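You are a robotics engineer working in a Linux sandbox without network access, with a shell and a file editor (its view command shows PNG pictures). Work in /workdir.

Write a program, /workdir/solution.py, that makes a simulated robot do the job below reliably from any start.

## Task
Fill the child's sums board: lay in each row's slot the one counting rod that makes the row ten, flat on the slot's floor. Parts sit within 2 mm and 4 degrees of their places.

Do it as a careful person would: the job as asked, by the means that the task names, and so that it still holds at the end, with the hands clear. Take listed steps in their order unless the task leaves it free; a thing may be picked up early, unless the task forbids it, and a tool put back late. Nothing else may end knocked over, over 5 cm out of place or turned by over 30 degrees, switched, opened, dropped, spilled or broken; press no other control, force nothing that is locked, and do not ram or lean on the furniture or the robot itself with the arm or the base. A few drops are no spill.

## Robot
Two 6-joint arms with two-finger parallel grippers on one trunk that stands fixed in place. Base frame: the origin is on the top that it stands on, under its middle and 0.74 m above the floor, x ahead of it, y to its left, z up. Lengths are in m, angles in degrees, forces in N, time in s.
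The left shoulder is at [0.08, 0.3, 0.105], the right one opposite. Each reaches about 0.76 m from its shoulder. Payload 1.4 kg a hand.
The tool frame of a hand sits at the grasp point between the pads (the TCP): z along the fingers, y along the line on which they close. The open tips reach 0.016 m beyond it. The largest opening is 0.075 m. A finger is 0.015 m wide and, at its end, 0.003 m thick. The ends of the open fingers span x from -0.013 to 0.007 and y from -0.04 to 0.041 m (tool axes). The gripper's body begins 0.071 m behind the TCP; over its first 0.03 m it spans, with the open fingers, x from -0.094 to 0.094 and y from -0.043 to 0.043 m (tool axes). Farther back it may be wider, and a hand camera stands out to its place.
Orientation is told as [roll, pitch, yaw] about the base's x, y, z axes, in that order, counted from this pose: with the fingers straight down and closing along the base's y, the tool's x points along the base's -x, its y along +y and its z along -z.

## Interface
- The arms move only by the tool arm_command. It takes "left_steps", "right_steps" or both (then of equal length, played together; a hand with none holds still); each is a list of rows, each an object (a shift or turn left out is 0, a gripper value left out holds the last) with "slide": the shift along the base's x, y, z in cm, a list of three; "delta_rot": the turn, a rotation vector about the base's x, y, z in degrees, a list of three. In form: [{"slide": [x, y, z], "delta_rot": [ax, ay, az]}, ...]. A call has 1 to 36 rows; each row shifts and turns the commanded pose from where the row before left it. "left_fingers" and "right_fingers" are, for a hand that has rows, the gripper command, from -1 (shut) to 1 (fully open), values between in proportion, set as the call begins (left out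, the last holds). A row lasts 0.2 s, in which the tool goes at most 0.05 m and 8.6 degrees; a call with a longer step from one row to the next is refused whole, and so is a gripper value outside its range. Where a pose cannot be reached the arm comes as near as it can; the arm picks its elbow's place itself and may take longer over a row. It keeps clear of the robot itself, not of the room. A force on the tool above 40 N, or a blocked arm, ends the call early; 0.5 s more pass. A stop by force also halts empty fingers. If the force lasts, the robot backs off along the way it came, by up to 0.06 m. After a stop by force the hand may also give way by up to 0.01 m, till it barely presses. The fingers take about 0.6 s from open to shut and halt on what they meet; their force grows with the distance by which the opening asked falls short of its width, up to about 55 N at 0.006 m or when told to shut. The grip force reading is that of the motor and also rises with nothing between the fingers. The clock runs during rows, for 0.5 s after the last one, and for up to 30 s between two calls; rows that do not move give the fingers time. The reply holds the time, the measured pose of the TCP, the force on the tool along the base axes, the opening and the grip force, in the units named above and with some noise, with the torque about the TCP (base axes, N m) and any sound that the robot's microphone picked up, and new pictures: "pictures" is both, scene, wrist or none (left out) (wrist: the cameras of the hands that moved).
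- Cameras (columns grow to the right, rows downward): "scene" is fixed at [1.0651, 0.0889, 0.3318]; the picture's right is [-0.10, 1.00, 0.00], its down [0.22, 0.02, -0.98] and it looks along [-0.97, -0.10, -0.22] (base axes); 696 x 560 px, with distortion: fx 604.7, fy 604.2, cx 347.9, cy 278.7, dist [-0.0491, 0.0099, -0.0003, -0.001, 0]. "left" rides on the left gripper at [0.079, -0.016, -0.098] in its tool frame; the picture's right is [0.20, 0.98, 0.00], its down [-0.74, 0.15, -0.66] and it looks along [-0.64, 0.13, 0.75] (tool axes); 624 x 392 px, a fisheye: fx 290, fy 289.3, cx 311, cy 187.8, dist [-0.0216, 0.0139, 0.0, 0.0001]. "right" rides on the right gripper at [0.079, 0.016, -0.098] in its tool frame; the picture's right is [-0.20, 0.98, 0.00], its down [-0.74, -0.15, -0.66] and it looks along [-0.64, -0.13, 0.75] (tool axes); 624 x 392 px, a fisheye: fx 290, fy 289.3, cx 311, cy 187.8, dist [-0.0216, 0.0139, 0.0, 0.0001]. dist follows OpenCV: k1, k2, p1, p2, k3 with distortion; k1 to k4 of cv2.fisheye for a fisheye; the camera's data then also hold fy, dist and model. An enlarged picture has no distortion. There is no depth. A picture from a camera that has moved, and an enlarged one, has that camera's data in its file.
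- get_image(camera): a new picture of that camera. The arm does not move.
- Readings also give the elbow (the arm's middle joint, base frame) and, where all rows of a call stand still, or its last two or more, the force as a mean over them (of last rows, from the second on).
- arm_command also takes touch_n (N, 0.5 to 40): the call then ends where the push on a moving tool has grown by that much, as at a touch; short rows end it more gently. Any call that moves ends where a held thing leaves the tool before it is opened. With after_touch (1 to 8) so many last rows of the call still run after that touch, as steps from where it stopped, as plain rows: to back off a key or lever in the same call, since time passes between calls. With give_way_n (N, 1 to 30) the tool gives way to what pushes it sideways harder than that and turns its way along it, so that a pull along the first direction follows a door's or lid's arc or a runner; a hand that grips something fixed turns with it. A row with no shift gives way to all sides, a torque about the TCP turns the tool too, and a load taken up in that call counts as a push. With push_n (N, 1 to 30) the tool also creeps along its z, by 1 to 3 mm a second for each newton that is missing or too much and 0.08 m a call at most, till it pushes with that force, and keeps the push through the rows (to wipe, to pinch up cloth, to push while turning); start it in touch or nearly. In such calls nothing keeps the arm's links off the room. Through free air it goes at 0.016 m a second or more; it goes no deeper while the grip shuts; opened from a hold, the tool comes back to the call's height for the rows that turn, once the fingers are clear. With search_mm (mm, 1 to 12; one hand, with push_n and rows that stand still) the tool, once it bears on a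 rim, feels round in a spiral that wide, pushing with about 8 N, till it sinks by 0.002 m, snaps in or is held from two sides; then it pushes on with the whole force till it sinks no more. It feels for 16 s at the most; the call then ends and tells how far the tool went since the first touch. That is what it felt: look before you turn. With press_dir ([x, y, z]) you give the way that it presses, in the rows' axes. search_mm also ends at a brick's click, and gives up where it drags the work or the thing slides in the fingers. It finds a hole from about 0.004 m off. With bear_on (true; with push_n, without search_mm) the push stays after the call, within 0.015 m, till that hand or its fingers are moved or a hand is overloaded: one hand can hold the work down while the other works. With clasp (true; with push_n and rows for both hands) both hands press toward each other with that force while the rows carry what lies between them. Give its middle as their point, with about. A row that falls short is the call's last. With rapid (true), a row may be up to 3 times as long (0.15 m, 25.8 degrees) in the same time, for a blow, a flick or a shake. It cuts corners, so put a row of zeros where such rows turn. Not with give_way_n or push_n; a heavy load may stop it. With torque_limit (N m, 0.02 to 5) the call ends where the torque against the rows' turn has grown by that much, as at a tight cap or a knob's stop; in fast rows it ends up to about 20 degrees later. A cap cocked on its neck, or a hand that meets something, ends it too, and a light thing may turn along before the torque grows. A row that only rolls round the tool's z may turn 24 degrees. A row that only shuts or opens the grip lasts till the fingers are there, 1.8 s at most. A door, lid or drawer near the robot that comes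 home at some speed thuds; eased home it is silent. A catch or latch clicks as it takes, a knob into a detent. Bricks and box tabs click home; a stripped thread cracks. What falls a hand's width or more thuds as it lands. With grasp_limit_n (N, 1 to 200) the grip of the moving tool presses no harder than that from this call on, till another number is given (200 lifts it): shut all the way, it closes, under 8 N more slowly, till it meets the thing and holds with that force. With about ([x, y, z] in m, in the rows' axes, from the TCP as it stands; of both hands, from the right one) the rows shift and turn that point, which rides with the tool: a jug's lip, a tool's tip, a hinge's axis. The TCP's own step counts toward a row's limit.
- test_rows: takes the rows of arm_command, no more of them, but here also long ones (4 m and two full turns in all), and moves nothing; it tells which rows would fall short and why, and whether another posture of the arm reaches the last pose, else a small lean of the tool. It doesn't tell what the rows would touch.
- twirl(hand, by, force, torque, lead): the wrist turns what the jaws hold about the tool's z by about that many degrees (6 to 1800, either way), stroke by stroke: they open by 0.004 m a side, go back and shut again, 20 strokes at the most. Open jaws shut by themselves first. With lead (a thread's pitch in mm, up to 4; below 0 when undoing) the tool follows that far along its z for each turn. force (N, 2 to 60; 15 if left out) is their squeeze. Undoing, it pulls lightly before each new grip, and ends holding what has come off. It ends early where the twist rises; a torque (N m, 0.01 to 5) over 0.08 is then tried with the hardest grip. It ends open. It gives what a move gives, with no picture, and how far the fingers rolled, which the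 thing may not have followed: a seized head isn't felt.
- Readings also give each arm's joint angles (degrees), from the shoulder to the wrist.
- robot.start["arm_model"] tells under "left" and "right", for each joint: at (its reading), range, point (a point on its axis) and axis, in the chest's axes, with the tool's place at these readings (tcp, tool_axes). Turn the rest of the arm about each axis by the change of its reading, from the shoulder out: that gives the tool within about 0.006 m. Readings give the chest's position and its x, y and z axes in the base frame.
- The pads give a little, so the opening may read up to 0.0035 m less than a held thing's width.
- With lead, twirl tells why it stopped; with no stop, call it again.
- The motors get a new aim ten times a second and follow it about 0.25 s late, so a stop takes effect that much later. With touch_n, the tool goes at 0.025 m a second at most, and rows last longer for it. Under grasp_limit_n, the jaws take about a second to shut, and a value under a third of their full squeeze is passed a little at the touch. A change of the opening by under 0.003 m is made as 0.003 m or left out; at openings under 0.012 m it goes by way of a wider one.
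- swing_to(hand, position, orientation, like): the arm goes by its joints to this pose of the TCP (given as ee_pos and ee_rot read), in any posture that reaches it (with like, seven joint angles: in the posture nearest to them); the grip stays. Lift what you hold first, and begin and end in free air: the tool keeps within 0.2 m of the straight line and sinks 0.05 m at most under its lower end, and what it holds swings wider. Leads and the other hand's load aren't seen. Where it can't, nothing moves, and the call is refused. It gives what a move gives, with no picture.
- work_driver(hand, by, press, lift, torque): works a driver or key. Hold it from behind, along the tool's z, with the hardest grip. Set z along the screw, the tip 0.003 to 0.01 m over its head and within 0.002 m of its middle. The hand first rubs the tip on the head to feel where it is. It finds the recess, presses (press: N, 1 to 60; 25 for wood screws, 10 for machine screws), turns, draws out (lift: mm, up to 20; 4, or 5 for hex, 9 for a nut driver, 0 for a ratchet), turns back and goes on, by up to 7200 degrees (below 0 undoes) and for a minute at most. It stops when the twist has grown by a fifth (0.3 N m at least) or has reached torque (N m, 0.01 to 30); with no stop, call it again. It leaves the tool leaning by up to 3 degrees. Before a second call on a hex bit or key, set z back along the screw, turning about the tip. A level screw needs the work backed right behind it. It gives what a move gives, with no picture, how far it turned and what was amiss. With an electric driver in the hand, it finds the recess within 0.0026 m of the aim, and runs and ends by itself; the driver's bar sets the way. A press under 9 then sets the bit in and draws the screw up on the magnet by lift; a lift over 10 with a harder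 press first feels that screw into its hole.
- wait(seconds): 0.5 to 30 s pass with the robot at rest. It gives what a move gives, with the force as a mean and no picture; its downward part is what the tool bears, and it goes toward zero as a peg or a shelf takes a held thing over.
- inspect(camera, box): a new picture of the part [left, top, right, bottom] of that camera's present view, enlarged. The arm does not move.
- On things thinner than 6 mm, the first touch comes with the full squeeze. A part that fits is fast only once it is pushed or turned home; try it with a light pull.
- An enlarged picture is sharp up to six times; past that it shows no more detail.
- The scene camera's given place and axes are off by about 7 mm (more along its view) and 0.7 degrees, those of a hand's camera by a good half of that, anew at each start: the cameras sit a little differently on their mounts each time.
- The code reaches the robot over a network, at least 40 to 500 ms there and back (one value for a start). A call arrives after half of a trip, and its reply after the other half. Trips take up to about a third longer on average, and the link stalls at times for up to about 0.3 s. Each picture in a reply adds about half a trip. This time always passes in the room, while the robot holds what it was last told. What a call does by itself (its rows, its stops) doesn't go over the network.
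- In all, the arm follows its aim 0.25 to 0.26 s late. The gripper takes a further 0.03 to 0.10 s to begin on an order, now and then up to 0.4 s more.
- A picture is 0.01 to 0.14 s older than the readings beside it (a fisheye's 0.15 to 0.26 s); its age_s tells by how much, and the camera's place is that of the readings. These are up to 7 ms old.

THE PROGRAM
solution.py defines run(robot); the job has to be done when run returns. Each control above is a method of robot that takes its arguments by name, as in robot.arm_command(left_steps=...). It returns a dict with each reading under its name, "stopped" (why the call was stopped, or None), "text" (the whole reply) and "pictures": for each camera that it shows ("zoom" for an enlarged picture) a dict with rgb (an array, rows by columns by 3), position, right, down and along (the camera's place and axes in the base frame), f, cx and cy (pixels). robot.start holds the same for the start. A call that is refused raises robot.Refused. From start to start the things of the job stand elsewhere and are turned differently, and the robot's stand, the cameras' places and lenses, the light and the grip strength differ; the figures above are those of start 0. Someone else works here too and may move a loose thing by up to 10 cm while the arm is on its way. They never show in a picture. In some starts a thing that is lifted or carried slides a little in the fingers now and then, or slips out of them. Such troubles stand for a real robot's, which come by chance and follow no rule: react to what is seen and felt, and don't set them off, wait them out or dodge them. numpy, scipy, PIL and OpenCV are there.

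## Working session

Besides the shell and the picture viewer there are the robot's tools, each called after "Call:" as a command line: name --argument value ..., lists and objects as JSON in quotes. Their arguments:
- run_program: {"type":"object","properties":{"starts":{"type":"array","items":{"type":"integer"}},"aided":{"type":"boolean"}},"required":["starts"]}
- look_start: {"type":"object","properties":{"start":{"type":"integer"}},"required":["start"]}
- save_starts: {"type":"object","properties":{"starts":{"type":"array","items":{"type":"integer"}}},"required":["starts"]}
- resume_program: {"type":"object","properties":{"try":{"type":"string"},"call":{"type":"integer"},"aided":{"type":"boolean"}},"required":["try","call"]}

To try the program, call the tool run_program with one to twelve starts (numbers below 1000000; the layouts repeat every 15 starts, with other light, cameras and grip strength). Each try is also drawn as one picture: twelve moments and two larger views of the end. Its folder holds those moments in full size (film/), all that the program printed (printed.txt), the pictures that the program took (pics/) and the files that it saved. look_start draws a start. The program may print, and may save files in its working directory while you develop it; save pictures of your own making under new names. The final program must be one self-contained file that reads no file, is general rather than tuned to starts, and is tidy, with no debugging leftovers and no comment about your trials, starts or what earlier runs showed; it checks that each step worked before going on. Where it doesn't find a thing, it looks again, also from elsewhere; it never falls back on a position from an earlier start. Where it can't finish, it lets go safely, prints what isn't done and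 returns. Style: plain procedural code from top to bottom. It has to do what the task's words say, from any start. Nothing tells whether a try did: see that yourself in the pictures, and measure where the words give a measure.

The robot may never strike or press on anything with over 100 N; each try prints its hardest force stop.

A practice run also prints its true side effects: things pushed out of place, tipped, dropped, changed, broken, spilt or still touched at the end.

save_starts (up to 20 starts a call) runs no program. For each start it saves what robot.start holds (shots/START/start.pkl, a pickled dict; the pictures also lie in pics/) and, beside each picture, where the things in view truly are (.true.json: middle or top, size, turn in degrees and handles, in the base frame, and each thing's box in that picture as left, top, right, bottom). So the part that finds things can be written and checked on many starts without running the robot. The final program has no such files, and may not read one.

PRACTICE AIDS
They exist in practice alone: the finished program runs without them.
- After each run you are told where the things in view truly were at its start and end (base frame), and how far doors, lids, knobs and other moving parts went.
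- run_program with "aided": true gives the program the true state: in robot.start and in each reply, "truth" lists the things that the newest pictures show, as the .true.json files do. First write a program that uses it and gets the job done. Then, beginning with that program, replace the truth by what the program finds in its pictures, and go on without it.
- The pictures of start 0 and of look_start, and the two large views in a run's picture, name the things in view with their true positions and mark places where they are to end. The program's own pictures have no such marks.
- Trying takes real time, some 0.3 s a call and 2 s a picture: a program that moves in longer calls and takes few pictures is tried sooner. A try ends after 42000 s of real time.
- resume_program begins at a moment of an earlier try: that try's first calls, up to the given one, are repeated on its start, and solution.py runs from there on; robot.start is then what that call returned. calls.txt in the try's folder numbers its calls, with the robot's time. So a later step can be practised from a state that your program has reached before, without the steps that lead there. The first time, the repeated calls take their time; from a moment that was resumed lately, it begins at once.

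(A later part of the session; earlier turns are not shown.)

```bash
cd /workdir && cat src/c1_view.py src/c2_board.py
```

```text
# ---------------------------------------------------------------- pictures

def project(lens, points):
    """Pixels of points that are given in a camera's axes."""
    x, y, z = np.moveaxis(np.asarray(points, float), -1, 0)
    radius = np.maximum(np.hypot(x, y), 1e-12)
    k = lens["dist"]
    if lens["model"] == "fisheye":
        angle = np.arctan2(radius, z)
        scale = angle * np.polyval([k[3], k[2], k[1], k[0], 1], angle ** 2) / radius
    else:
        slope = np.minimum(radius / np.maximum(z, 1e-6), 1.5)
        scale = slope * np.polyval([k[4], k[1], k[0], 1], slope ** 2) / radius
    return np.stack([lens["f"] * x * scale + lens["cx"], lens["fy"] * y * scale + lens["cy"]], -1)


def rays(lens, pixels):
    """Directions of pixels in a camera's axes."""
    flat = (np.asarray(pixels, float) - (lens["cx"], lens["cy"])) / (lens["f"], lens["fy"])
    radius = np.maximum(np.linalg.norm(flat, axis=-1, keepdims=True), 1e-9)
    angles = np.linspace(0, 1.5 if lens["model"] == "fisheye" else 0.9, 200)
    table = project(lens, np.c_[np.sin(angles), 0 * angles, np.cos(angles)])[:, 0]
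    angle = np.interp(radius, (table - lens["cx"]) / lens["f"], angles)
    return np.concatenate([flat / radius * np.sin(angle), np.cos(angle)], -1)


def on_plane(view, pixels, height):
    """Where the rays of pixels meet a level plane."""
    direction = rays(view.lens, pixels) @ view.camera[:3, :3].T
    return view.camera[:3, 3] + direction * (height - view.camera[2, 3]) / np.minimum(direction[..., 2:], -1e-3)


def camera_pose(picture):
    axes = np.array([picture["right"], picture["down"], picture["along"]]).T
    return pose(Rotation.from_matrix(axes).as_matrix(), picture["position"])


def chroma(rgb):
    """Red and blue against green, as logarithms: a colour apart from its brightness."""
    logs = np.log(np.maximum(rgb, 0) + 6)
    return np.stack([logs[..., 0] - logs[..., 1], logs[..., 2] - logs[..., 1]], -1)


def without_cast(rgb):
    """The picture with its commonest near-grey colour made grey."""
    sample = cv2.resize(rgb, None, fx=0.25, fy=0.25, interpolation=cv2.INTER_AREA).reshape(-1, 3)
    tints = chroma(sample[(sample.min(1) > 35) & (sample.max(1) < 245)])
    cast = np.zeros(2)
    for spread in (0.3, 0.2, 0.12):
        near = tints[np.linalg.norm(tints - cast, axis=1) < spread]
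        if len(near) > 50:
            cast = np.median(near, axis=0)
    return (rgb * np.exp([-cast[0], 0, -cast[1]])).astype(np.float32)


def hand_mask(lens, mount, opening):
    """The pixels of a hand's camera that its own fingers and gripper cover."""
    mask = np.zeros(lens["rgb"].shape[:2], np.uint8)
    parts = [[(x, side * (opening / 2 + y), z) for x, y, z in part] for side in (-1, 1) for part in FINGER_PARTS]
    for part in parts + [GRIPPER_BODY]:
        corners = apply(inverse(mount), part)
        shares = np.linspace(0, 1, 5)[:, None, None, None]
        dense = (corners[:, None] * shares + corners[None] * (1 - shares)).reshape(-1, 3)
        cv2.fillConvexPoly(mask, cv2.convexHull(np.round(project(lens, dense)).astype(np.int32)), 1)
    return cv2.dilate(mask, np.ones((5, 5), np.uint8)) > 0


def make_view(picture, arm=None):
    """A picture with its lens, the best guess of its camera's pose and the pixels that show the room."""
    rgb = without_cast(picture["rgb"])
    rows, columns = np.indices(rgb.shape[:2])
    clear = np.hypot(columns - picture["cx"], rows - picture["cy"]) < (
        295 if picture["model"] == "fisheye" else np.inf)
    clear[:2], clear[-2:], clear[:, :2], clear[:, -2:] = False, False, False, False
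    view = Record(rgb=rgb, lens=picture, arm=arm, clear=clear, camera=camera_pose(picture))
    if arm is not None:
        view.q = arm.q.copy()
        view.camera = true_tool(arm, arm.q) @ true_mount(arm)
        view.clear &= ~hand_mask(picture, true_mount(arm), arm.opening)
    return view


def sample(image, pixels):
    """The picture's values at an array of rows by columns of pixel places."""
    pixels = pixels.astype(np.float32)
    return cv2.remap(image, pixels[..., 0], pixels[..., 1], cv2.INTER_LINEAR)


def is_clear(view, pixels):
    height, width = view.clear.shape
    place = np.round(pixels).astype(int)
    return view.clear[place[..., 1].clip(0, height - 1), place[..., 0].clip(0, width - 1)]


def hidden_by(boxes, eye, points):
    """Which points lie behind one of the boxes (pose and half sizes), as seen from the eye."""
    hidden = np.zeros(len(points), bool)
    for box, half in boxes:
        start = apply(inverse(box), eye)
        way = apply(inverse(box), points) - start + 1e-12
        near, far = (-half - start) / way, (half - start) / way
        enter, leave = np.minimum(near, far).max(1), np.maximum(near, far).min(1)
        hidden |= (enter < leave) & (enter < 0.995) & (leave > 0)
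    return hidden


def top_view(view, frame, half, step):
    """The picture redrawn on the frame's xy plane, rows along y, and which of its cells are seen."""
    x, y = np.meshgrid(np.arange(-half[0], half[0] + step / 2, step), np.arange(-half[1], half[1] + step / 2, step))
    pixels = project(view.lens, apply(inverse(view.camera) @ frame, np.stack([x, y, 0 * x], -1)))
    return sample(cv2.GaussianBlur(view.rgb, (0, 0), 0.8), pixels), is_clear(view, pixels)


# ---------------------------------------------------------------- fitting edges

def edge_points(start, end, inward, spacing, inset=0.0015):
    """Points along an edge, each as place, direction of the edge and direction to its inner side."""
    start, end = np.array(start, float), np.array(end, float)
    length = np.linalg.norm(end - start)
    along = (end - start) / length
    return [np.r_[start + along * s, along, inward]
            for s in np.linspace(inset, length - inset, max(3, int(length / spacing)))]


def find_edges(view, thing, edges, span, contrast):
    """Search across each edge point of a thing for the strongest step of the expected kind.

    `contrast` turns the colours outside and inside of each place into a score. Returns the pixels
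    found, the edges' normals in the picture, the scores, and which points could be seen at all.
    """
    seen_from = inverse(view.camera) @ thing
    middle, ahead, inner = (project(view.lens, apply(seen_from, edges[:, :3] + 1e-4 * way))
                            for way in (0, edges[:, 3:6], edges[:, 6:9]))
    normal = (ahead - middle)[:, ::-1] * (1, -1)
    normal /= np.linalg.norm(normal, axis=1, keepdims=True) + 1e-12
    pixels_per_metre = ((inner - middle) * normal).sum(1) / 1e-4
    normal *= np.sign(pixels_per_metre)[:, None]
    distance = np.linalg.norm(apply(seen_from, edges[:, :3]), axis=1)
    reach = np.clip(span * view.lens["f"] / distance, 2, 24)
    offsets = np.arange(-np.ceil(reach.max()) - 2, np.ceil(reach.max()) + 2.1, 0.5)
    places = middle[:, None] + normal[:, None] * offsets[None, :, None]
    sideways = normal[:, None, ::-1] * (0.7, -0.7)
    profile = (sample(view.rgb, places + sideways) + sample(view.rgb, places - sideways)) / 2
    outside, inside = (profile[:, :-8] + profile[:, 1:-7]) / 2, (profile[:, 8:] + profile[:, 7:-1]) / 2
    clear = is_clear(view, places)
    offsets = offsets[4:-4]
    score = contrast(outside, inside) * (clear[:, :-8] & clear[:, 8:]) * (np.abs(offsets) <= reach[:, None])
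    index = np.arange(len(edges))
    best = np.argmax(score * (1 - 0.3 * (offsets / reach[:, None]) ** 2), axis=1)

    # The edge's fine place is the middle of the colour change around the best step.
    change = (inside - outside)[index, best]
    window = best[:, None] + np.arange(9)
    slope = np.maximum(np.diff((profile[index[:, None], window] * change[:, None]).sum(2), axis=1), 0) ** 2
    shift = offsets[best] + (slope * (np.arange(8) - 3.5) * 0.5).sum(1) / (slope.sum(1) + 1e-9)
    visible = is_clear(view, middle - 2 * normal) & is_clear(view, middle + 2 * normal)
    return middle + normal * shift[:, None], normal, score[index, best], visible


def fit_pose(view, thing, points, pixels, normals, prior, spread, tolerance):
    """The thing's pose that brings its edge points onto the pixels, each point's miss, and the
    pose's covariance. `spread` tells how far it may lie from the prior, in degrees and metres along
    its own axes."""
    to_camera = inverse(view.camera) @ prior

    def misses(x):
        moved = to_camera @ pose(x[:3], x[3:])
        return ((project(view.lens, apply(moved, points)) - pixels) * normals).sum(1)

    x = six_numbers(inverse(prior) @ thing)
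    steps = np.diag([0.01] * 3 + [1e-5] * 3)
    for _ in range(5):
        miss = misses(x)
        slopes = np.array([(misses(x + step) - miss) / step.sum() for step in steps]).T
        scale = max(tolerance, 1.5 * np.median(np.abs(miss)))
        weight = 1 / (1 + (miss / scale) ** 2) ** 2 / (3 * scale) ** 2
        matrix = slopes.T * weight @ slopes + np.diag(1 / np.square(spread))
        x = x - np.linalg.solve(matrix, slopes.T * weight @ miss + x / np.square(spread))
    return prior @ pose(x[:3], x[3:]), misses(x), np.linalg.inv(matrix)


def fit_fingers(arm, picture):
    """Correct the camera's place on the hand by where the picture shows the fully open fingers."""
    view = make_view(picture)
    view.camera = arm.mount
    edges = np.array([point for side in (-1, 1) for a, b, inward in FINGER_LINES for point in edge_points(
        *[(x, side * (arm.opening / 2 + y), z) for x, y, z in (a, b)], np.multiply(inward, (1, side, 1)), 0.0015, 0)])

    def contrast(outside, inside):
        return np.log((outside.mean(-1) + 10) / (inside.mean(-1) + 10)) * (np.ptp(inside, axis=-1) < 30)

    shifts = np.array(list(product(np.linspace(-0.018, 0.018, 25), repeat=3)))
    outside, inside = (sample(view.rgb, project(view.lens, apply(inverse(arm.mount), shifts[:, None] + points)))
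                       for points in (edges[::2, :3] + step * edges[::2, 6:9] for step in (-0.0015, 0.0015)))
    hand = pose(shift=shifts[contrast(outside, inside).clip(0, 0.5).sum(1).argmax()])
    for span in (0.003, 0.002, 0.001):
        pixels, normals, score, _ = find_edges(view, hand, edges, span, contrast)
        good = score > 0.2
        if good.mean() < 0.6:
            return
        hand, miss, _ = fit_pose(view, hand, edges[good, :3], pixels[good], normals[good], np.eye(4),
                                 [0.1] * 3 + [0.006] * 3, max(0.5, 500 * span))
    if (np.abs(miss) < 1.2).sum() > 0.75 * len(edges):
        arm.finger_fits.append(apply(inverse(hand), arm.mount[:3, 3]))
        arm.mount = pose(arm.mount[:3, :3], np.median(arm.finger_fits, axis=0))


# ---------------------------------------------------------------- seeing the board

def board_edges():
    """Edge points of the board. Their last figure is a slot's size, 0 for a square, -1 for the rim."""
    def frame(x0, x1, y0, y1, z, kind, spacing):
        sides = (((x0, y0), (x1, y0), (0, 1)), ((x0, y1), (x1, y1), (0, -1)),
                 ((x0, y0), (x0, y1), (1, 0)), ((x1, y0), (x1, y1), (-1, 0)))
        return [np.r_[point, kind] for a, b, inward in sides
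                for point in edge_points(a + (z,), b + (z,), inward + (0,), spacing, 0.003)]

    edges = frame(-BOARD_HALF[0], BOARD_HALF[0], -BOARD_HALF[1], BOARD_HALF[1], BOARD_TOP, -1, 0.006)
    for size in NAMES:
        y, half = (5.5 - size) * ROW_PITCH, UNIT / 2 + SLOT_PLAY
        edges += frame(SLOT_END - size * UNIT - SLOT_PLAY, SLOT_END + SLOT_PLAY, y - half, y + half, BOARD_TOP, size, 0.004)
        for x in FIRST_SQUARE + np.arange(10 - size) * UNIT:
            edges += frame(x - SQUARE_HALF, x + SQUARE_HALF, y - SQUARE_HALF, y + SQUARE_HALF, SQUARE_TOP, 0, 0.005)
    return np.array(edges)


BOARD_EDGES = board_edges()


def warmth(rgb):
    """How far a colour lies toward wood's (about 0.7) and from the squares' blue (about -0.5)."""
    return np.log((np.maximum(rgb[..., 0], 0) + 6) / (np.maximum(rgb[..., 2], 0) + 6))


def fit_board(view, board, rods, spans):
    """Fit the board, tilt and height included, to its edges. Returns its pose and covariance, the
    share of the visible edge points that agree with it, and a score; or None."""
    prior, eye = board, view.camera[:3, 3]
    places = apply(board, BOARD_EDGES[:, :3])
    sight = apply(inverse(board), eye) - BOARD_EDGES[:, :3]
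    distance = np.linalg.norm(sight, axis=1)
    usable = (is_clear(view, project(view.lens, apply(inverse(view.camera), places))) & (sight[:, 2] > 0.22 * distance)
              & ~hidden_by([(rod, rod_half(k) + 0.002) for k, rod in rods.items()], eye, places)
              & ((BOARD_EDGES[:, 9] >= 0) | ((sight * BOARD_EDGES[:, 6:9]).sum(1) > 0)))
    # The narrow gaps between the squares of a row show only from near by.
    gap = 0.0034 * view.lens["f"] / distance * np.hypot(sight[:, 1], sight[:, 2]) / distance
    usable &= (BOARD_EDGES[:, 9] != 0) | (np.abs(BOARD_EDGES[:, 4]) < 0.5) | (gap > 2.5)
    edges = BOARD_EDGES[usable]
    kind = edges[:, 9:10]

    def contrast(outside, inside):
        out, inn = warmth(outside), warmth(inside)
        darker = np.log((outside[..., 1] + 6) / (inside[..., 1] + 6))
        square = (out - inn) * (out > 0.1) * (inn < 0.1) * (inside[..., 2] > 0.9 * outside[..., 2])
        return np.where(kind == 0, square, np.where(kind > 0, 1.5 * darker * (out > 0.35) * (inn > 0.3),
                                                    1.2 * (inn - out) * (inn > 0.35) * (out < 0.35)))

    if len(edges) < 80:
        return None
    for span in spans:
        pixels, normals, score, visible = find_edges(view, board, edges, span, contrast)
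        good = visible & (score > 0.3)
        if good.sum() < 60:
            return None
        board, miss, doubt = fit_pose(view, board, edges[good, :3], pixels[good], normals[good], prior,
                                      [5, 5, 5, 0.03, 0.03, 0.03], max(0.5, 500 * span))
    good[good] = np.abs(miss) < 0.8
    weight = np.where(np.abs(edges[:, 4]) > 0.5, 3.0, 1.0) * visible
    share = weight[good].sum() / weight.sum()
    return Record(pose=board, doubt=doubt, share=share, score=share ** 2 * weight[good].sum())


def board_pattern(x, y, filled):
    """The board's warmth and its slots' darkness at places in its frame, and which of these places
    tell something: those on and just round the board that no rod in a slot covers."""
    size = np.clip(np.round(5.5 - y / ROW_PITCH), 1, 10)
    across = np.abs(y - (5.5 - size) * ROW_PITCH)
    in_row = (x < SLOT_END) & (x > SLOT_END - 10 * UNIT)
    slot = in_row & (across < UNIT / 2) & (x > SLOT_END - size * UNIT)
    square = in_row & ~slot & (across < SQUARE_HALF) & (np.abs(wrap(x - FIRST_SQUARE, UNIT)) < SQUARE_HALF)
    beyond = np.maximum(np.abs(x) - BOARD_HALF[0], np.abs(y) - BOARD_HALF[1])
    covered = np.isin(size, list(filled)) & (np.abs(x - SLOT_END + size * UNIT / 2) < size * UNIT / 2 + 0.008)
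    pattern = np.dstack([0.7 * (beyond < 0) - 1.1 * square, 0.7 * slot]) * ~covered[..., None]
    return pattern.astype(np.float32), ((beyond < 0.012) & ~covered).astype(np.float32)


def board_candidates(view, around, reach, angles, filled):
    """A few poses near a given one at which the board's pattern matches the picture best."""
    step, half = 0.004, 0.224
    rgb, seen = top_view(view, raised(around, BOARD_TOP), (half + reach, half + reach), step)
    warm = np.clip(warmth(rgb), -0.5, 0.7)
    bright = np.log(rgb[..., 1] + 6)
    dark = np.clip(ndimage.grey_closing(bright, size=(7, 7)) - bright, 0, 0.7) * (warm > 0.35)
    shown = (np.dstack([warm, dark]) * seen[..., None]).astype(np.float32)
    x, y = np.meshgrid(*[np.arange(-half, half + step / 2, step)] * 2)
    found = []
    for angle in angles:
        c, s = np.cos(np.radians(angle)), np.sin(np.radians(angle))
        pattern, telling = board_pattern(c * x + s * y, c * y - s * x, filled)
        pattern = cv2.GaussianBlur(pattern, (0, 0), 0.8)
        score = (2 * cv2.matchTemplate(shown, pattern, cv2.TM_CCORR)
                 - 0.7 * cv2.matchTemplate(seen.astype(np.float32), (pattern ** 2).sum(2), cv2.TM_CCORR)
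                 - 0.3 * cv2.matchTemplate((shown ** 2).sum(2), telling, cv2.TM_CCORR))
        peaks = (score == ndimage.maximum_filter(score, 5)) & (score >= score.max() - 0.2 * abs(score.max()))
        found += [(score[i, j], j * step - reach, i * step - reach, angle) for i, j in np.argwhere(peaks)[:50]]
    chosen = []
    for _, x, y, angle in sorted(found, reverse=True):
        if len(chosen) < 6 and all(np.hypot(x - a, y - b) > 0.012 or abs(angle - c) > 8 for a, b, c in chosen):
            chosen.append((x, y, angle))
    return [around @ flat_pose(*place) for place in chosen]


def see_board(job, view, expected, search, carried=()):
    """The fit of the board to this picture, or None. Without an expected pose it is sought all over
    the table, and with `search` also near that pose."""
    spans = (0.005, 0.003, 0.002, 0.001)
    if expected is None:
        guesses = board_candidates(view, flat_pose(0.28, 0, 0), 0.44, range(0, 360, 5), job.done)
    elif search:
        guesses = [expected @ flat_pose(x, y, 0) for x, y in product((0, -0.009, 0.009), repeat=2)]
        guesses += board_candidates(view, expected, 0.12, range(-32, 33, 4), job.done)
    else:
        guesses = [expected]
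    fits = [fit_board(view, guess, {**known_rods(job, guess), **dict(carried)}, (0.007,) * search + spans)
            for guess in guesses]
    return max((fit for fit in fits if fit and fit.share > 0.62), key=lambda fit: fit.score, default=None)


# ---------------------------------------------------------------- calibrating on the board

ARM_SPREAD = [2, 2, 1.5, 2.5, 2, 2.5, 3, 4, 5, 0.5, 0.5, 0.003, 0.003, 0.002, 0.4, 0.4, 0.4]
BOARD_SPREAD = [0.1, 0.1, 30]
BOARD_SLIDE = [0.002, 0.002, 0.4]


def calibrate(job, view, fit):
    """One step of an iterated Kalman filter over both arms' errors and the board's place.

    Returns False, and changes nothing, where the picture does not agree with what is known.
    """
    seen = inverse(view.camera) @ fit.pose
    first = 17 * job.arms.index(view.arm)
    before = job.state.copy()

    def miss():
        camera = true_tool(view.arm, view.q) @ true_mount(view.arm)
        return six_numbers(inverse(flat_pose(*job.state[34:])) @ camera @ seen)

    for _ in range(3):
        now, slopes = miss(), np.zeros((6, 37))
        for i in [*range(first, first + 17), 34, 35, 36]:
            job.state[i] += 1e-4
            slopes[:, i] = (miss() - now) / 1e-4
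            job.state[i] -= 1e-4
        joints = slopes[:, first:first + 6]
        noise = fit.doubt + 0.1 ** 2 * joints @ joints.T + np.diag(np.square([0.1] * 3 + [0.0004] * 3))
        expected = slopes @ job.doubt @ slopes.T + noise
        surprise = slopes @ (job.state - before) - now
        gain = job.doubt @ slopes.T @ np.linalg.inv(expected)
        job.state[:] = before + gain @ surprise
    if surprise @ np.linalg.solve(expected, surprise) > 60:
        job.state[:] = before
        return False
    job.doubt -= gain @ expected @ gain.T
    job.board = flat_pose(*job.state[34:])
    moved = true_tool(view.arm, view.q) @ true_mount(view.arm) @ inverse(view.camera)
    view.camera, fit.pose = moved @ view.camera, moved @ fit.pose
    return True


def forget_board(job, guess):
    """Start the board's place anew from a rough pose."""
    job.state[34:] = guess[0, 3], guess[1, 3], heading(guess[:3, 0])
    job.doubt[34:], job.doubt[:, 34:] = 0, 0
    job.doubt[34:, 34:] = np.diag(np.square(BOARD_SPREAD))
    job.board = flat_pose(*job.state[34:])


def make_job(robot):
    state = np.zeros(37)
    arms = [make_arm(robot, "left", state[:17]), make_arm(robot, "right", state[17:34])]
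    for arm in arms:
        arm.errors[6:11] = 1.0, 0.0, 9.0, 0.0, -0.6
        fit_fingers(arm, robot.start["pictures"][arm.name])
        arm.open_view = make_view(robot.start["pictures"][arm.name], arm)
    return Record(robot=robot, arms=arms, state=state, doubt=np.diag(np.square(ARM_SPREAD * 2 + BOARD_SPREAD)),
                  board=None, rods={}, done=set(), lost={}, failed_grips=[], empty_places=[])


def board_in(job, view, needed, carried=()):
    """The board's pose as this picture shows it, or None. If it is needed and is not where it was,
    it is sought near by."""
    for search in (False, True)[:1 + needed]:
        fit = see_board(job, view, job.board, search, carried)
        if fit and calibrate(job, view, fit):
            return fit.pose
    if needed and fit and fit.score > 250:
        forget_board(job, fit.pose)
        if calibrate(job, view, fit):
            return fit.pose
    return None
```

```bash
cd /workdir && cat src/c3_rods.py src/d1_room.py src/d2_plan.py
```

```text
# ---------------------------------------------------------------- seeing the rods

def rod_half(size):
    return np.array([size, 1, 1]) * UNIT / 2


def tint_gap(rgb, tint):
    """How far colours lie from a tint. Shade makes a colour paler, so that counts for less."""
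    away = chroma(rgb) - tint
    length = np.linalg.norm(tint)
    paler = np.clip(-(away @ tint) / length, 0, 0.3 * length)
    return np.linalg.norm(away + 0.7 * paler[..., None] * tint / length, axis=-1)


def tint_map(rgb):
    """For each colour the size of the rod that it suits best; over ten for wood and squares."""
    tints = np.array(list(TINTS.values()) + OTHER_TINTS)
    return np.argmin([tint_gap(rgb, tint) for tint in tints], axis=0) + 1


def rod_edges(size, rod, view):
    """Points on the edges that a rod shows. Their last figure is 1 on those that stand out most:
    its outline, or the rim of its top if it is white. On the outline, a face that shows only a few
    pixels wide counts as one edge along its middle."""
    half, axes, edges = rod_half(size) - 0.0001, np.eye(3), []
    eye = apply(inverse(rod), view.camera[:3, 3])

    def width(face):
        sight = eye - np.clip(eye, -half, half) * (1 - np.abs(face)) - face * half
        return sight @ face * UNIT * view.lens["f"] / (np.linalg.norm(sight) + UNIT / 2) ** 2

    for along, i, j in product(range(3), (-1, 1), (-1, 1)):
        other, face = sorted((i * axes[(along + 1) % 3], j * axes[(along + 2) % 3]), key=width)
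        corner, plain = (face + other) * half, width(other) < 4
        if size == WHITE:
            plain = max(face @ rod[2, :3], other @ rod[2, :3]) > 0.7
        elif 0 < width(other) < 4:
            corner = corner - face * UNIT / 2
        if width(face) >= 4:
            spacing = 0.0025 if along == 0 and size > 2 else 0.0012
            ends = corner - half * axes[along], corner + half * axes[along]
            edges += [np.r_[point, plain] for point in edge_points(*ends, -other, spacing, 0.002)]
    return np.array(edges)


def in_sight(view, places, boxes):
    pixels = project(view.lens, apply(inverse(view.camera), places))
    return is_clear(view, pixels) & ~hidden_by(boxes, view.camera[:3, 3], places)


def fit_rod(view, size, guess, spread, boxes=(), spans=(0.004, 0.0025, 0.0012), held=None):
    """Fit a rod to its edges. Returns its pose, the share of the visible edge points that agree,
    the number of its ends that were seen, and a score; or None where the picture denies it.
    A rod between the fingers is drawn toward the pose `held`, and its sides count for little."""
    rod, tint = guess, np.array(TINTS[size])

    def contrast(outside, inside):
        gap = tint_gap(inside, tint)
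        step = np.log((inside.sum(-1) + 18) / (outside.sum(-1) + 18))
        step = np.maximum(step, -0.5 * step).clip(0, 0.6)
        return (edges[:, 9:10] * (tint_gap(outside, tint) - gap) + step) * np.exp(-(gap / 0.35) ** 4)

    for span in spans:
        edges = rod_edges(size, rod, view)
        edges = edges[in_sight(view, apply(rod, edges[:, :3]), boxes) & ((edges[:, 9] > 0) | (span < 0.002))]
        if len(edges) < 14:
            return None
        pixels, normals, score, visible = find_edges(view, rod, edges, span, contrast)
        good = visible & (score > 0.09)
        if good.sum() < 14:
            return None
        across = (np.abs(edges[:, 3]) < 0.5) & (np.abs(edges[:, 3:6] @ rod[2, :3]) < 0.7)
        normals[~across] *= 1 if held is None else 0.3
        rod, miss, _ = fit_pose(view, rod, edges[good, :3], pixels[good], normals[good],
                                guess if held is None else held, spread, max(1.0, 600 * span))
    good[good] = np.abs(miss) < np.where(np.abs(edges[good, 3]) < 0.5, 2.0, 1.3)
    weight = visible * np.where(edges[:, 9] > 0, 1.0, 0.4)
    ends = [across & visible & (side * edges[:, 0] > 0) for side in (-1, 1)]
    end_shares = [good[end].sum() / min(end.sum(), 12) for end in ends if end.sum() >= 5]
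    share = weight[good].sum() / weight.sum()
    if share < 0.55 or (min if held is None else max)(end_shares, default=0) < 0.5:
        return None
    return Record(pose=rod, share=share, ends=sum(part >= 0.5 for part in end_shares),
                  score=share ** 3 * weight[good].sum(), end_score=(weight * score)[good & across].sum())


def has_colour(view, size, fit, boxes):
    """Whether enough of a fitted rod's top shows its colour. Shade and sheen may spoil most of it,
    so less is asked where the edges leave no doubt."""
    up = np.argmax(np.abs(fit.pose[2, :3]))
    points = np.array(list(product(np.linspace(-0.9, 0.9, 3 * size + 3), (-0.65, 0.65), (-0.65, 0.65))))
    points[:, up] = np.sign(fit.pose[2, up])
    places = apply(fit.pose, points * rod_half(size))
    pixels = project(view.lens, apply(inverse(view.camera), places[in_sight(view, places, boxes)]))
    needed = 0.2 if fit.share > 0.85 and fit.ends == 2 else 0.5
    return len(pixels) > 3 and np.mean(tint_map(sample(view.rgb, pixels[None])) == size) >= needed


def rod_guesses(view, size, around, reach, floor):
    """Rough poses of patches of the rod's colour that lie within reach of a place, on a level floor.

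    Seen on the planes of its top and of its foot, a rod's outline overlaps in its footprint.
    """
    step, mask = 0.002, True
    for height in (UNIT,) if size == WHITE else (UNIT, 0.002):
        rgb, seen = top_view(view, flat_pose(*around, 0, floor + height), (reach, reach), step)
        mask = mask & seen & (tint_gap(rgb, np.array(TINTS[size])) < (0.12 if size > 8 else 0.3))
        mask[mask] = tint_map(rgb[mask]) == size
    if size == WHITE:
        whiteness = ndimage.gaussian_filter(np.log(rgb[..., 1] + 6) / 0.3 + warmth(rgb) / 0.06, 0.8)
        grey = table = mask
        for _ in range(3):
            level = cv2.blur(whiteness * table, (35, 35)) / (cv2.blur(table.astype(np.float32), (35, 35)) + 1e-3)
            mask, table = grey & (whiteness > level + 1.0), grey & (np.abs(whiteness - level + 0.4) < 1.2)
    mask = ndimage.binary_opening(ndimage.binary_closing(mask, np.ones((6, 6))), iterations=2)
    labels, count = ndimage.label(mask)
    guesses, length = [], size * UNIT
    for label in np.argsort(-np.bincount(labels.ravel())[1:])[:6] + 1:
        cells = np.argwhere(labels == label)[:, ::-1].astype(np.float32)
        middle, sides, angle = cv2.minAreaRect(cells)
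        long, short = (max(sides) + 1) * step, (min(sides) + 1) * step
        if not (0.3 * length < long < length + 0.03 and 0.008 < short < 0.036):
            continue
        guess = flat_pose(*(np.array(middle) * step - reach + around), angle + 90 * (sides[1] > sides[0]), floor + UNIT / 2)
        spare = abs(length - long) / 2
        guesses += [guess @ pose(shift=(x, 0, 0)) for x in ((0,) if spare < 0.003 else (0, -spare, spare))]
        guesses += [guess @ pose((0, 0, turn)) for turn in (30, 60) if size == 1]
    return guesses


def turned_like(rod, like, size):
    """Of the poses in which a rod looks the same, the one that is turned most like another."""
    turns = [m for m in Rotation.create_group("O").as_matrix() if size == 1 or abs(m[0, 0]) > 0.5]
    return rod @ pose(max(turns, key=lambda m: np.trace(like[:3, :3].T @ rod[:3, :3] @ m)))


def slot_pose(board, size):
    """Where the rod of this size belongs."""
    return board @ pose(shift=(SLOT_END - size * UNIT / 2, (5.5 - size) * ROW_PITCH, SLOT_FLOOR + UNIT / 2))


def known_rods(job, board):
    """The poses of the rods that lie loose or in their slots."""
    return {**job.rods, **{size: slot_pose(board, size) for size in job.done}}


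def known_boxes(job, but=None, board=None):
    """The board and the rods, each as a pose and half sizes."""
    board = job.board if board is None else board
    rods = [(rod, rod_half(size)) for size, rod in known_rods(job, board).items() if size != but]
    return [(board, np.r_[BOARD_HALF, BOARD_TOP])] + rods


def rod_axis(size):
    return np.outer(np.linspace(-1, 1, size), ((size - 1) * UNIT / 2, 0, 0))


def gap_beside(boxes, size, rod):
    """How far a rod's axis stays from these boxes, as seen from above."""
    return min(box_distance(box, half, apply(rod, rod_axis(size)) * (1, 1, 0) + (0, 0, box[2, 3])).min()
               for box, half in boxes)


def see_loose_rod(job, view, size, may_lean=True):
    """The best fit of a rod within this picture, or None. It lies flat on the table, unless it has
    come down on the board or on another rod."""
    boxes, expected = known_boxes(job, size), [job.rods[size]] if size in job.rods else []

    def guesses_on(floor):
        places = [(guess, apply(inverse(job.board), guess[:3, 3]))
                  for guess in rod_guesses(view, size, view.camera[:2, 3], 0.33, floor)]
        return [guess for guess, (x, y, _) in places if abs(x) < WORK_HALF_WIDTH + 0.08 and WORK_FRONT < y < 0.36]

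    low = guesses_on(0)
    flat = low + [flat_pose(*rod[:2, 3], heading(rod[:3, 0]), UNIT / 2) for rod in expected]
    fits = [fit_rod(view, size, guess, [0.5, 0.5, 15, 0.02, 0.02, 0.002], boxes)
            for guess in flat if gap_beside(boxes, size, guess) > 0]
    fits = [fit for fit in fits if fit and has_colour(view, size, fit, boxes)]
    best = max(fits, key=lambda fit: fit.score, default=None)
    if not may_lean or (best and best.share > 0.85 and best.ends == 2):
        return best
    tilt = min(20, 60 / size)
    fits = [fit_rod(view, size, guess @ pose(turn), [15, tilt, 15, 0.02, 0.02, 0.008], boxes, (0.005, 0.004, 0.0025, 0.0015, 0.0012))
            for guess in expected + low + guesses_on(0.013) + guesses_on(0.026) if gap_beside(boxes, size, guess) < UNIT
            for turn in ((0, 0, 0), (0, -tilt, 0), (0, tilt, 0), (-30, 0, 0), (30, 0, 0))]
    fits = [fit for fit in fits if fit and fit.share > 0.72 and (best is None or fit.score > 1.15 * best.score)
            and has_colour(view, size, fit, boxes)]
    best = max(fits, key=lambda fit: fit.score, default=best)
    if best:
        best.pose = turned_like(best.pose, flat_pose(0, 0, heading(best.pose[:3, 0])), size)
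    return best


def is_seated(job, view, board, size):
    """Whether the picture shows the rod's top just where it is when the rod lies on its slot's floor.
    Each end of the top and each half of its sides must be found there, as far as they can be seen."""
    rod, (x, y, z) = slot_pose(board, size), rod_half(size)
    lines = [((side * x, -y, z), (side * x, y, z), (-side, 0, 0)) for side in (-1, 1)]
    lines += [((end * NUMERAL_HALF, side * y, z), (end * x, side * y, z), (0, -side, 0))
              for side, end in product((-1, 1), repeat=2)]

    def contrast(outside, inside):
        own = np.log(inside[:, -1:] + 12)
        return np.linalg.norm(np.log(outside + 12) - own, axis=-1).clip(0, 0.3) - np.linalg.norm(
            np.log(inside + 12) - own, axis=-1)

    shares = []
    for line in lines:
        edges = np.array(edge_points(*line, 0.0005 if size == 1 else 0.0012, 0.001))
        places = apply(rod, edges[:, :3])
        pixels, normals, score, visible = find_edges(view, rod, edges, 0.0022, contrast)
        visible &= in_sight(view, places, known_boxes(job, size, board))
        local = apply(inverse(view.camera), places)
        miss = np.abs(((project(view.lens, local) - pixels) * normals).sum(1))
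        agree = (score > 0.05) & (miss < 0.7 + 0.001 * view.lens["f"] / np.linalg.norm(local, axis=1))
        shares.append(agree[visible].mean() if visible.sum() >= 4 else np.nan)
    return bool(np.isnan(shares).sum() <= 2 and np.isfinite(shares[:2]).any() and np.nanmin(shares) >= 0.5)


# ---------------------------------------------------------------- keeping clear

def robot_room(job, arm, q, balls=HAND_BALLS):
    """The least gap between balls that ride on the tool and the robot's pole, bases and upper arms."""
    tool, _, joints = chain(arm, q)
    points = np.r_[apply(tool, balls[:, :3]), apply(true_tool(arm, q), balls[:, :3])]
    gaps = [segment_distance((0, 0, 0), (0, 0, 0.041), points) - 0.049, np.hypot(points[:, 0], points[:, 1]) - 0.019]
    for other in job.arms:
        shoulder, elbow = (joints if other is arm else other.parked_joints)[1:3]
        gaps += [box_distance(flat_pose(*other.base, 0), BASE_HALF, points),
                 np.linalg.norm(points - shoulder, axis=1) - 0.046, segment_distance(shoulder, elbow, points) - 0.033]
    return (np.min(gaps, axis=0) - np.tile(balls[:, 3], 2)).min()


def outreach(job, tool, balls=HAND_BALLS):
    """How far the hand stands out sideways beyond the job's own part of the table."""
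    return (np.abs(apply(inverse(job.board) @ tool, balls[:, :3])[:, 0]) + balls[:, 3]).max() - WORK_HALF_WIDTH


def with_load(size, held):
    return np.r_[HAND_BALLS, np.c_[apply(held, rod_axis(size)), np.full(size, 0.011)]]


def free_room(job, arm, q, balls, boxes):
    """The least gap to anything on a way through the air."""
    tool = true_tool(arm, q)
    points = apply(tool, balls[:, :3])
    gaps = np.min([points[:, 2] - UNIT] + [box_distance(box, half, points) for box, half in boxes], axis=0)
    front = apply(inverse(job.board), tool[:3, 3])[1] - WORK_FRONT - 0.03 if len(balls) > len(HAND_BALLS) else np.inf
    return min((gaps - balls[:, 3]).min(), robot_room(job, arm, q, balls), 0.05 - outreach(job, tool, balls), front)


def leaned(arm, tool, angle):
    """The pose tipped about the fingertips so that the wrist comes nearer to the arm's base."""
    tips = apply(tool, (0, 0, TIP_REACH))
    out = (tips[:2] - arm.base) / np.linalg.norm(tips[:2] - arm.base)
    return turned_about((angle * out[1], -angle * out[0], 0), tips) @ tool


def within_reach(arm, tool, most_lean=30, q=None, margin=5):
    """Joint angles for the pose, leaned by no more than it takes; or None."""
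    for angle in range(0, most_lean + 1, 3):
        found = solve(arm, leaned(arm, tool, angle), q)
        if found is not None and joint_margin(arm, found) >= margin:
            return found
        if found is not None and found[3] < arm.limits[3, 1] - margin:
            break
    return None


def detours(arm, start, end):
    """Lists of joint angles to pass through between two postures, the plainest first."""
    def lifted(q, height):
        return within_reach(arm, raised(true_tool(arm, q), height), q=q)

    middle = (start + end) / 2
    yield []
    for height in (0.03, 0.07, 0.11):
        yield [lifted(middle, height)]
        yield [lifted(start, height), lifted(end, height)]
    for open_posture in ((5, 110, 65), (25, 85, 70), (0, 100, 80), (45, 55, 75)):
        first, between, last = (np.r_[q[0], open_posture, 90, q[5]] for q in (start, middle, end))
        yield from ([between], [first], [last], [first, last])


def route(job, arm, start, end, balls=HAND_BALLS, but=None):
    """The joint angles to pass through for a clear way from start to end, and how much less room
    than wanted it leaves at its tightest."""
    boxes = known_boxes(job, but)
    wanted = min(0.018, *(free_room(job, arm, q, balls, boxes) for q in (start, end))) - 0.003
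    found = []
    for detour in detours(arm, start, end):
        if any(q is None for q in detour):
            continue
        stations = [start] + detour + [end]
        room = min(free_room(job, arm, q, balls, boxes) for a, b in zip(stations, stations[1:])
                   for q in np.linspace(a, b, 3 + int(np.abs(b - a).max() / 6))[1:])
        found.append((stations[1:], wanted - room))
        if room >= wanted:
            break
    return min(found, key=lambda option: option[1])


def can_do(arm, stations):
    """Ask the robot whether the arm gets through these joint angles in turn."""
    legs = list(zip([arm.q] + stations, stations))
    step = max(12, sum(np.abs(b - a).max() for a, b in legs) / (35 - len(legs)))
    path = [q for a, b in legs for q in np.linspace(a, b, 2 + int(np.abs(b - a).max() / step))[1:]]
    try:
        reply = arm.robot.test_rows(**{arm.name + "_steps": rows_along(arm, [chain(arm, q)[0] for q in path])})
    except arm.robot.Refused:
        return False
    return "short" not in reply["text"]


def travel(job, arm, q, balls=HAND_BALLS, opening=None, picture=False):
    """Go by a clear way to these joint angles."""
    return swing(arm, [q] if job.board is None else route(job, arm, arm.q, q, balls)[0], opening, picture)


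def park(job, but=None):
    for arm in job.arms:
        if arm is not but and np.abs(arm.q - PARK).max() > 3:
            travel(job, arm, PARK)


# ---------------------------------------------------------------- choosing a grip

def grip_pose(size, pitch, reach, roll=0):
    """The tool in a rod's frame, with the camera toward +x and the fingertips `reach` from that end."""
    tips = (size * UNIT / 2 - reach, 0, 0.006 * np.abs(np.sin(np.radians([pitch, roll]))).sum() - 0.001)
    return (pose((roll, 0, 0), tips) @ pose(FINGERS_DOWN) @ pose((0, pitch, 0))
            @ pose(shift=(0.002, 0, -TIP_REACH)))


def tipped_pose(board, size, way, shift, roll=1, pitch=1):
    """The rod over its slot, tipped by shares of the full angles so that one corner at the camera's
    end is lowest. `shift` places that corner as in INSERTION."""
    corner = rod_half(size) * (1, way.side, -1)
    place = (np.array(shift) / 1000 + (SLOT_PLAY, SLOT_PLAY, BOARD_TOP - SLOT_FLOOR)) * (1, way.side, 1)
    turn = (-way.side * roll * 15, pitch * (2 + 12 / size), 0)
    return slot_pose(board, size) @ pose((0, 0, way.turn)) @ pose(shift=place) @ turned_about(turn, corner)


def insertion_stations(board, size, way, held, effort=1.0):
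    """For each station of INSERTION the tool's pose, the force and its point on the tool."""
    axes = tipped_pose(board, size, way, (0, 0, 0), 0, 0)[:3, :3] * (1, way.side, 1) * effort
    return [(tipped_pose(board, size, way, shift, roll, pitch) @ inverse(held), axes @ force,
             apply(held, rod_half(size) * (along, 0, -1))) for shift, roll, pitch, force, along in INSERTION]


def finger_room(boxes, tool, opening):
    """The least gap between the opened fingers and these boxes."""
    outline = [(x, side * (opening / 2 + y), z) for side in (-1, 1)
               for x, y, z in ((0.006, 0.003, 0.016), (-0.008, 0.003, 0.016), (0, 0, 0.016), (0.006, 0.0045, 0.006),
                               (-0.005, 0.0045, 0.006), (-0.015, 0.0045, 0.006), (-0.023, 0.006, -0.004))]
    return min(box_distance(box, half, apply(tool, outline)).min() for box, half in boxes)


def strain(job, arm, tool):
    """How awkward a pose is for an arm; infinite where it is out of reach."""
    q = within_reach(arm, tool, 0) if np.linalg.norm(tool[:2, 3] - arm.base) < 0.68 else None
    room = -1 if q is None else robot_room(job, arm, q)
    if room < -0.01:
        return np.inf
    return (max(0, 0.03 - room) * 200 + max(0, 0.008 - room) * 600 + max(0, 14 - joint_margin(arm, q)) * 0.3
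            + max(0, outreach(job, tool)) * 150)


def laying_ways(job, size):
    """The ways in which an arm can lay the rod in its slot, the best first."""
    ways = []
    for arm, pitch, turn in product(job.arms, PITCHES, (0, 180)):
        grip = grip_pose(size, pitch, min(size * UNIT / 2, MAX_REACH))
        level = strain(job, arm, raised(slot_pose(job.board, size), 0.005) @ pose((0, 0, turn)) @ grip)
        for side in (-1, 1) if np.isfinite(level) else ():
            way = Record(arm=arm, pitch=pitch, turn=turn, side=side, grip=grip)
            way.cost = 0.7 * level + 0.5 * strain(job, arm, tipped_pose(job.board, size, way, (0, 0, 15)) @ grip)
            ways.append(way)
    return sorted((way for way in ways if np.isfinite(way.cost)), key=lambda way: way.cost)


def grip_choices(job, size, ways):
    """All ways to take a rod, the best first. Those with no `way` into the slot only serve to shift
    the rod to a handier place."""
    rod, boxes, length = job.rods[size], known_boxes(job, size), size * UNIT
    middle = min(length / 2, MAX_REACH)
    reaches = [middle] + [r for r in (0.04, 0.025, 0.012, 0.09, length - 0.03, length - 0.012)
                          if abs(r - middle) > 0.006 and 0.005 < r < length - 0.005]
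    choices = []
    for arm, turn, pitch, reach, roll in product(job.arms, range(0, 360, 90 if size == 1 else 180), PITCHES, reaches, ROLLS):
        plain = abs(pitch) * 0.12 + abs(roll) * 0.2 + (roll / 8) ** 2 + abs(middle - reach) * 80
        if choices and plain > min(choice.cost for choice in choices) + 8:
            continue
        taking = pose((0, 0, turn)) @ grip_pose(size, pitch, reach, roll)
        cost = plain + strain(job, arm, rod @ taking)
        if not np.isfinite(cost):
            continue
        room = finger_room(boxes, rod @ taking, PICK_OPENING)
        opening = np.clip(PICK_OPENING + 2 * (room - 0.004), TIGHT_OPENING, PICK_OPENING)
        cost += max(0, 0.006 - room) * 1000 + max(0, 0.001 - finger_room(boxes, rod @ taking, opening)) * 6000
        cost += sum(3 + 5 * (other == pitch) for *same, other in job.failed_grips if same == [size, arm.name, turn])
        grip = dict(arm=arm, turn=turn, pitch=pitch, reach=reach, roll=roll, opening=opening, taking=taking)
        choices.append(Record(**grip, way=None, cost=cost + 22))
        for way in ways if 0.15 * length < reach < middle + 0.001 else ():
            if way.arm is arm and way.pitch == pitch:
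                turned = abs(wrap(heading(rod[:3, 0]) + turn - heading(job.board[:3, 0]) - way.turn)) > 45
                choices.append(Record(**grip, way=way, cost=cost + way.cost + 3 * turned))
    return sorted(choices, key=lambda choice: choice.cost)


def free_spots(job, size):
    """Places on the table where the rod would lie well clear of everything, the handiest first."""
    boxes = known_boxes(job, size) + [(flat_pose(*arm.base, 0), BASE_HALF + 0.02) for arm in job.arms]
    boxes.append((np.eye(4), np.full(3, 0.08)))
    spots = []
    for x, y, yaw in product(np.arange(-0.33, 0.34, 0.03), np.arange(-0.13, 0.24, 0.03), (0, 90, 45, 135)):
        spot = job.board @ flat_pose(x, y, yaw, UNIT / 2)
        ends = apply(flat_pose(x, y, yaw), rod_axis(size))
        if np.abs(ends[:, 0]).max() < WORK_HALF_WIDTH - 0.03 and ends[:, 1].min() > WORK_FRONT + 0.05:
            gap = gap_beside(boxes, size, spot)
            nearest = min(np.linalg.norm(spot[:2, 3] - arm.base) for arm in job.arms)
            spots += [(abs(nearest - 0.3) - min(gap, 0.05) + 0.02 * (yaw != 0), len(spots), spot)] * int(gap > 0.028)
    return [spot for _, _, spot in sorted(spots)]


def choose_spot(job, size, arm, grip, spots, ways):
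    """The pose at which to set down a rod that is held with this grip, so that it can be taken
    anew for its slot; or None."""
    found = []
    for spot, turn in product(spots, (0, 180)):
        cost = strain(job, arm, spot @ pose((0, 0, turn)) @ grip)
        if np.isfinite(cost):
            cost += min((way.cost - ways[0].cost + strain(job, way.arm, spot @ pose((0, 0, other)) @ way.grip)
                         for way, other in product(ways[:8], (0, 180))), default=0)
            found.append((cost, len(found), spot @ pose((0, 0, turn))))
            if cost < 3 or len(found) > 60:
                break
    return min(found)[2] if found and np.isfinite(min(found)[0]) else None


def rehearsal(job, size, choice):
    """The joint angles of the whole move with this grip, or None where a part of it can't be done."""
    arm, grip = choice.arm, grip_pose(size, choice.pitch, choice.reach)
    taking = job.rods[size] @ choice.taking
    choice.hover, down = within_reach(arm, raised(taking, HOVER)), within_reach(arm, raised(taking, -0.003), 0)
    if choice.way:
        over = within_reach(arm, tipped_pose(job.board, size, choice.way, (*AIM[:2], 30)) @ grip)
        stations = insertion_stations(job.board, size, choice.way, inverse(grip))
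    else:
        over = within_reach(arm, raised(choice.spot @ grip, HOVER))
        stations = [(raised(choice.spot @ grip, -0.004), np.zeros(3), np.zeros(3))]
    laying = [within_reach(arm, target, 0, over, 3) for target, _, _ in stations]
    if any(q is None for q in [choice.hover, down, over] + laying):
        return None
    carrying, tight = route(job, arm, choice.hover, over, with_load(size, inverse(grip)), size)
    if tight > 0.01:
        return None
    return (route(job, arm, arm.q, choice.hover)[0] + [down, choice.hover] + carrying
            + [q + winding(arm, q, force, point) for q, (_, force, point) in zip(laying, stations)])


def choose_grip(job, size):
    """The best grip whose moves the robot says it can make, with the other arm out of the way."""
    ways, spots = laying_ways(job, size), None
    for choice in grip_choices(job, size, ways)[:150] if ways else ():
        arm = choice.arm
        if choice.way is None:
            spots = free_spots(job, size) if spots is None else spots
            choice.spot = choose_spot(job, size, arm, grip_pose(size, choice.pitch, choice.reach), spots, ways)
        stations = rehearsal(job, size, choice) if choice.way or choice.spot is not None else None
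        if stations:
            park(job, but=arm)
            if arm.opening > PICK_OPENING + 0.003:
                set_fingers(arm, PICK_OPENING)
            if can_do(arm, stations):
                return choice
    return None
```

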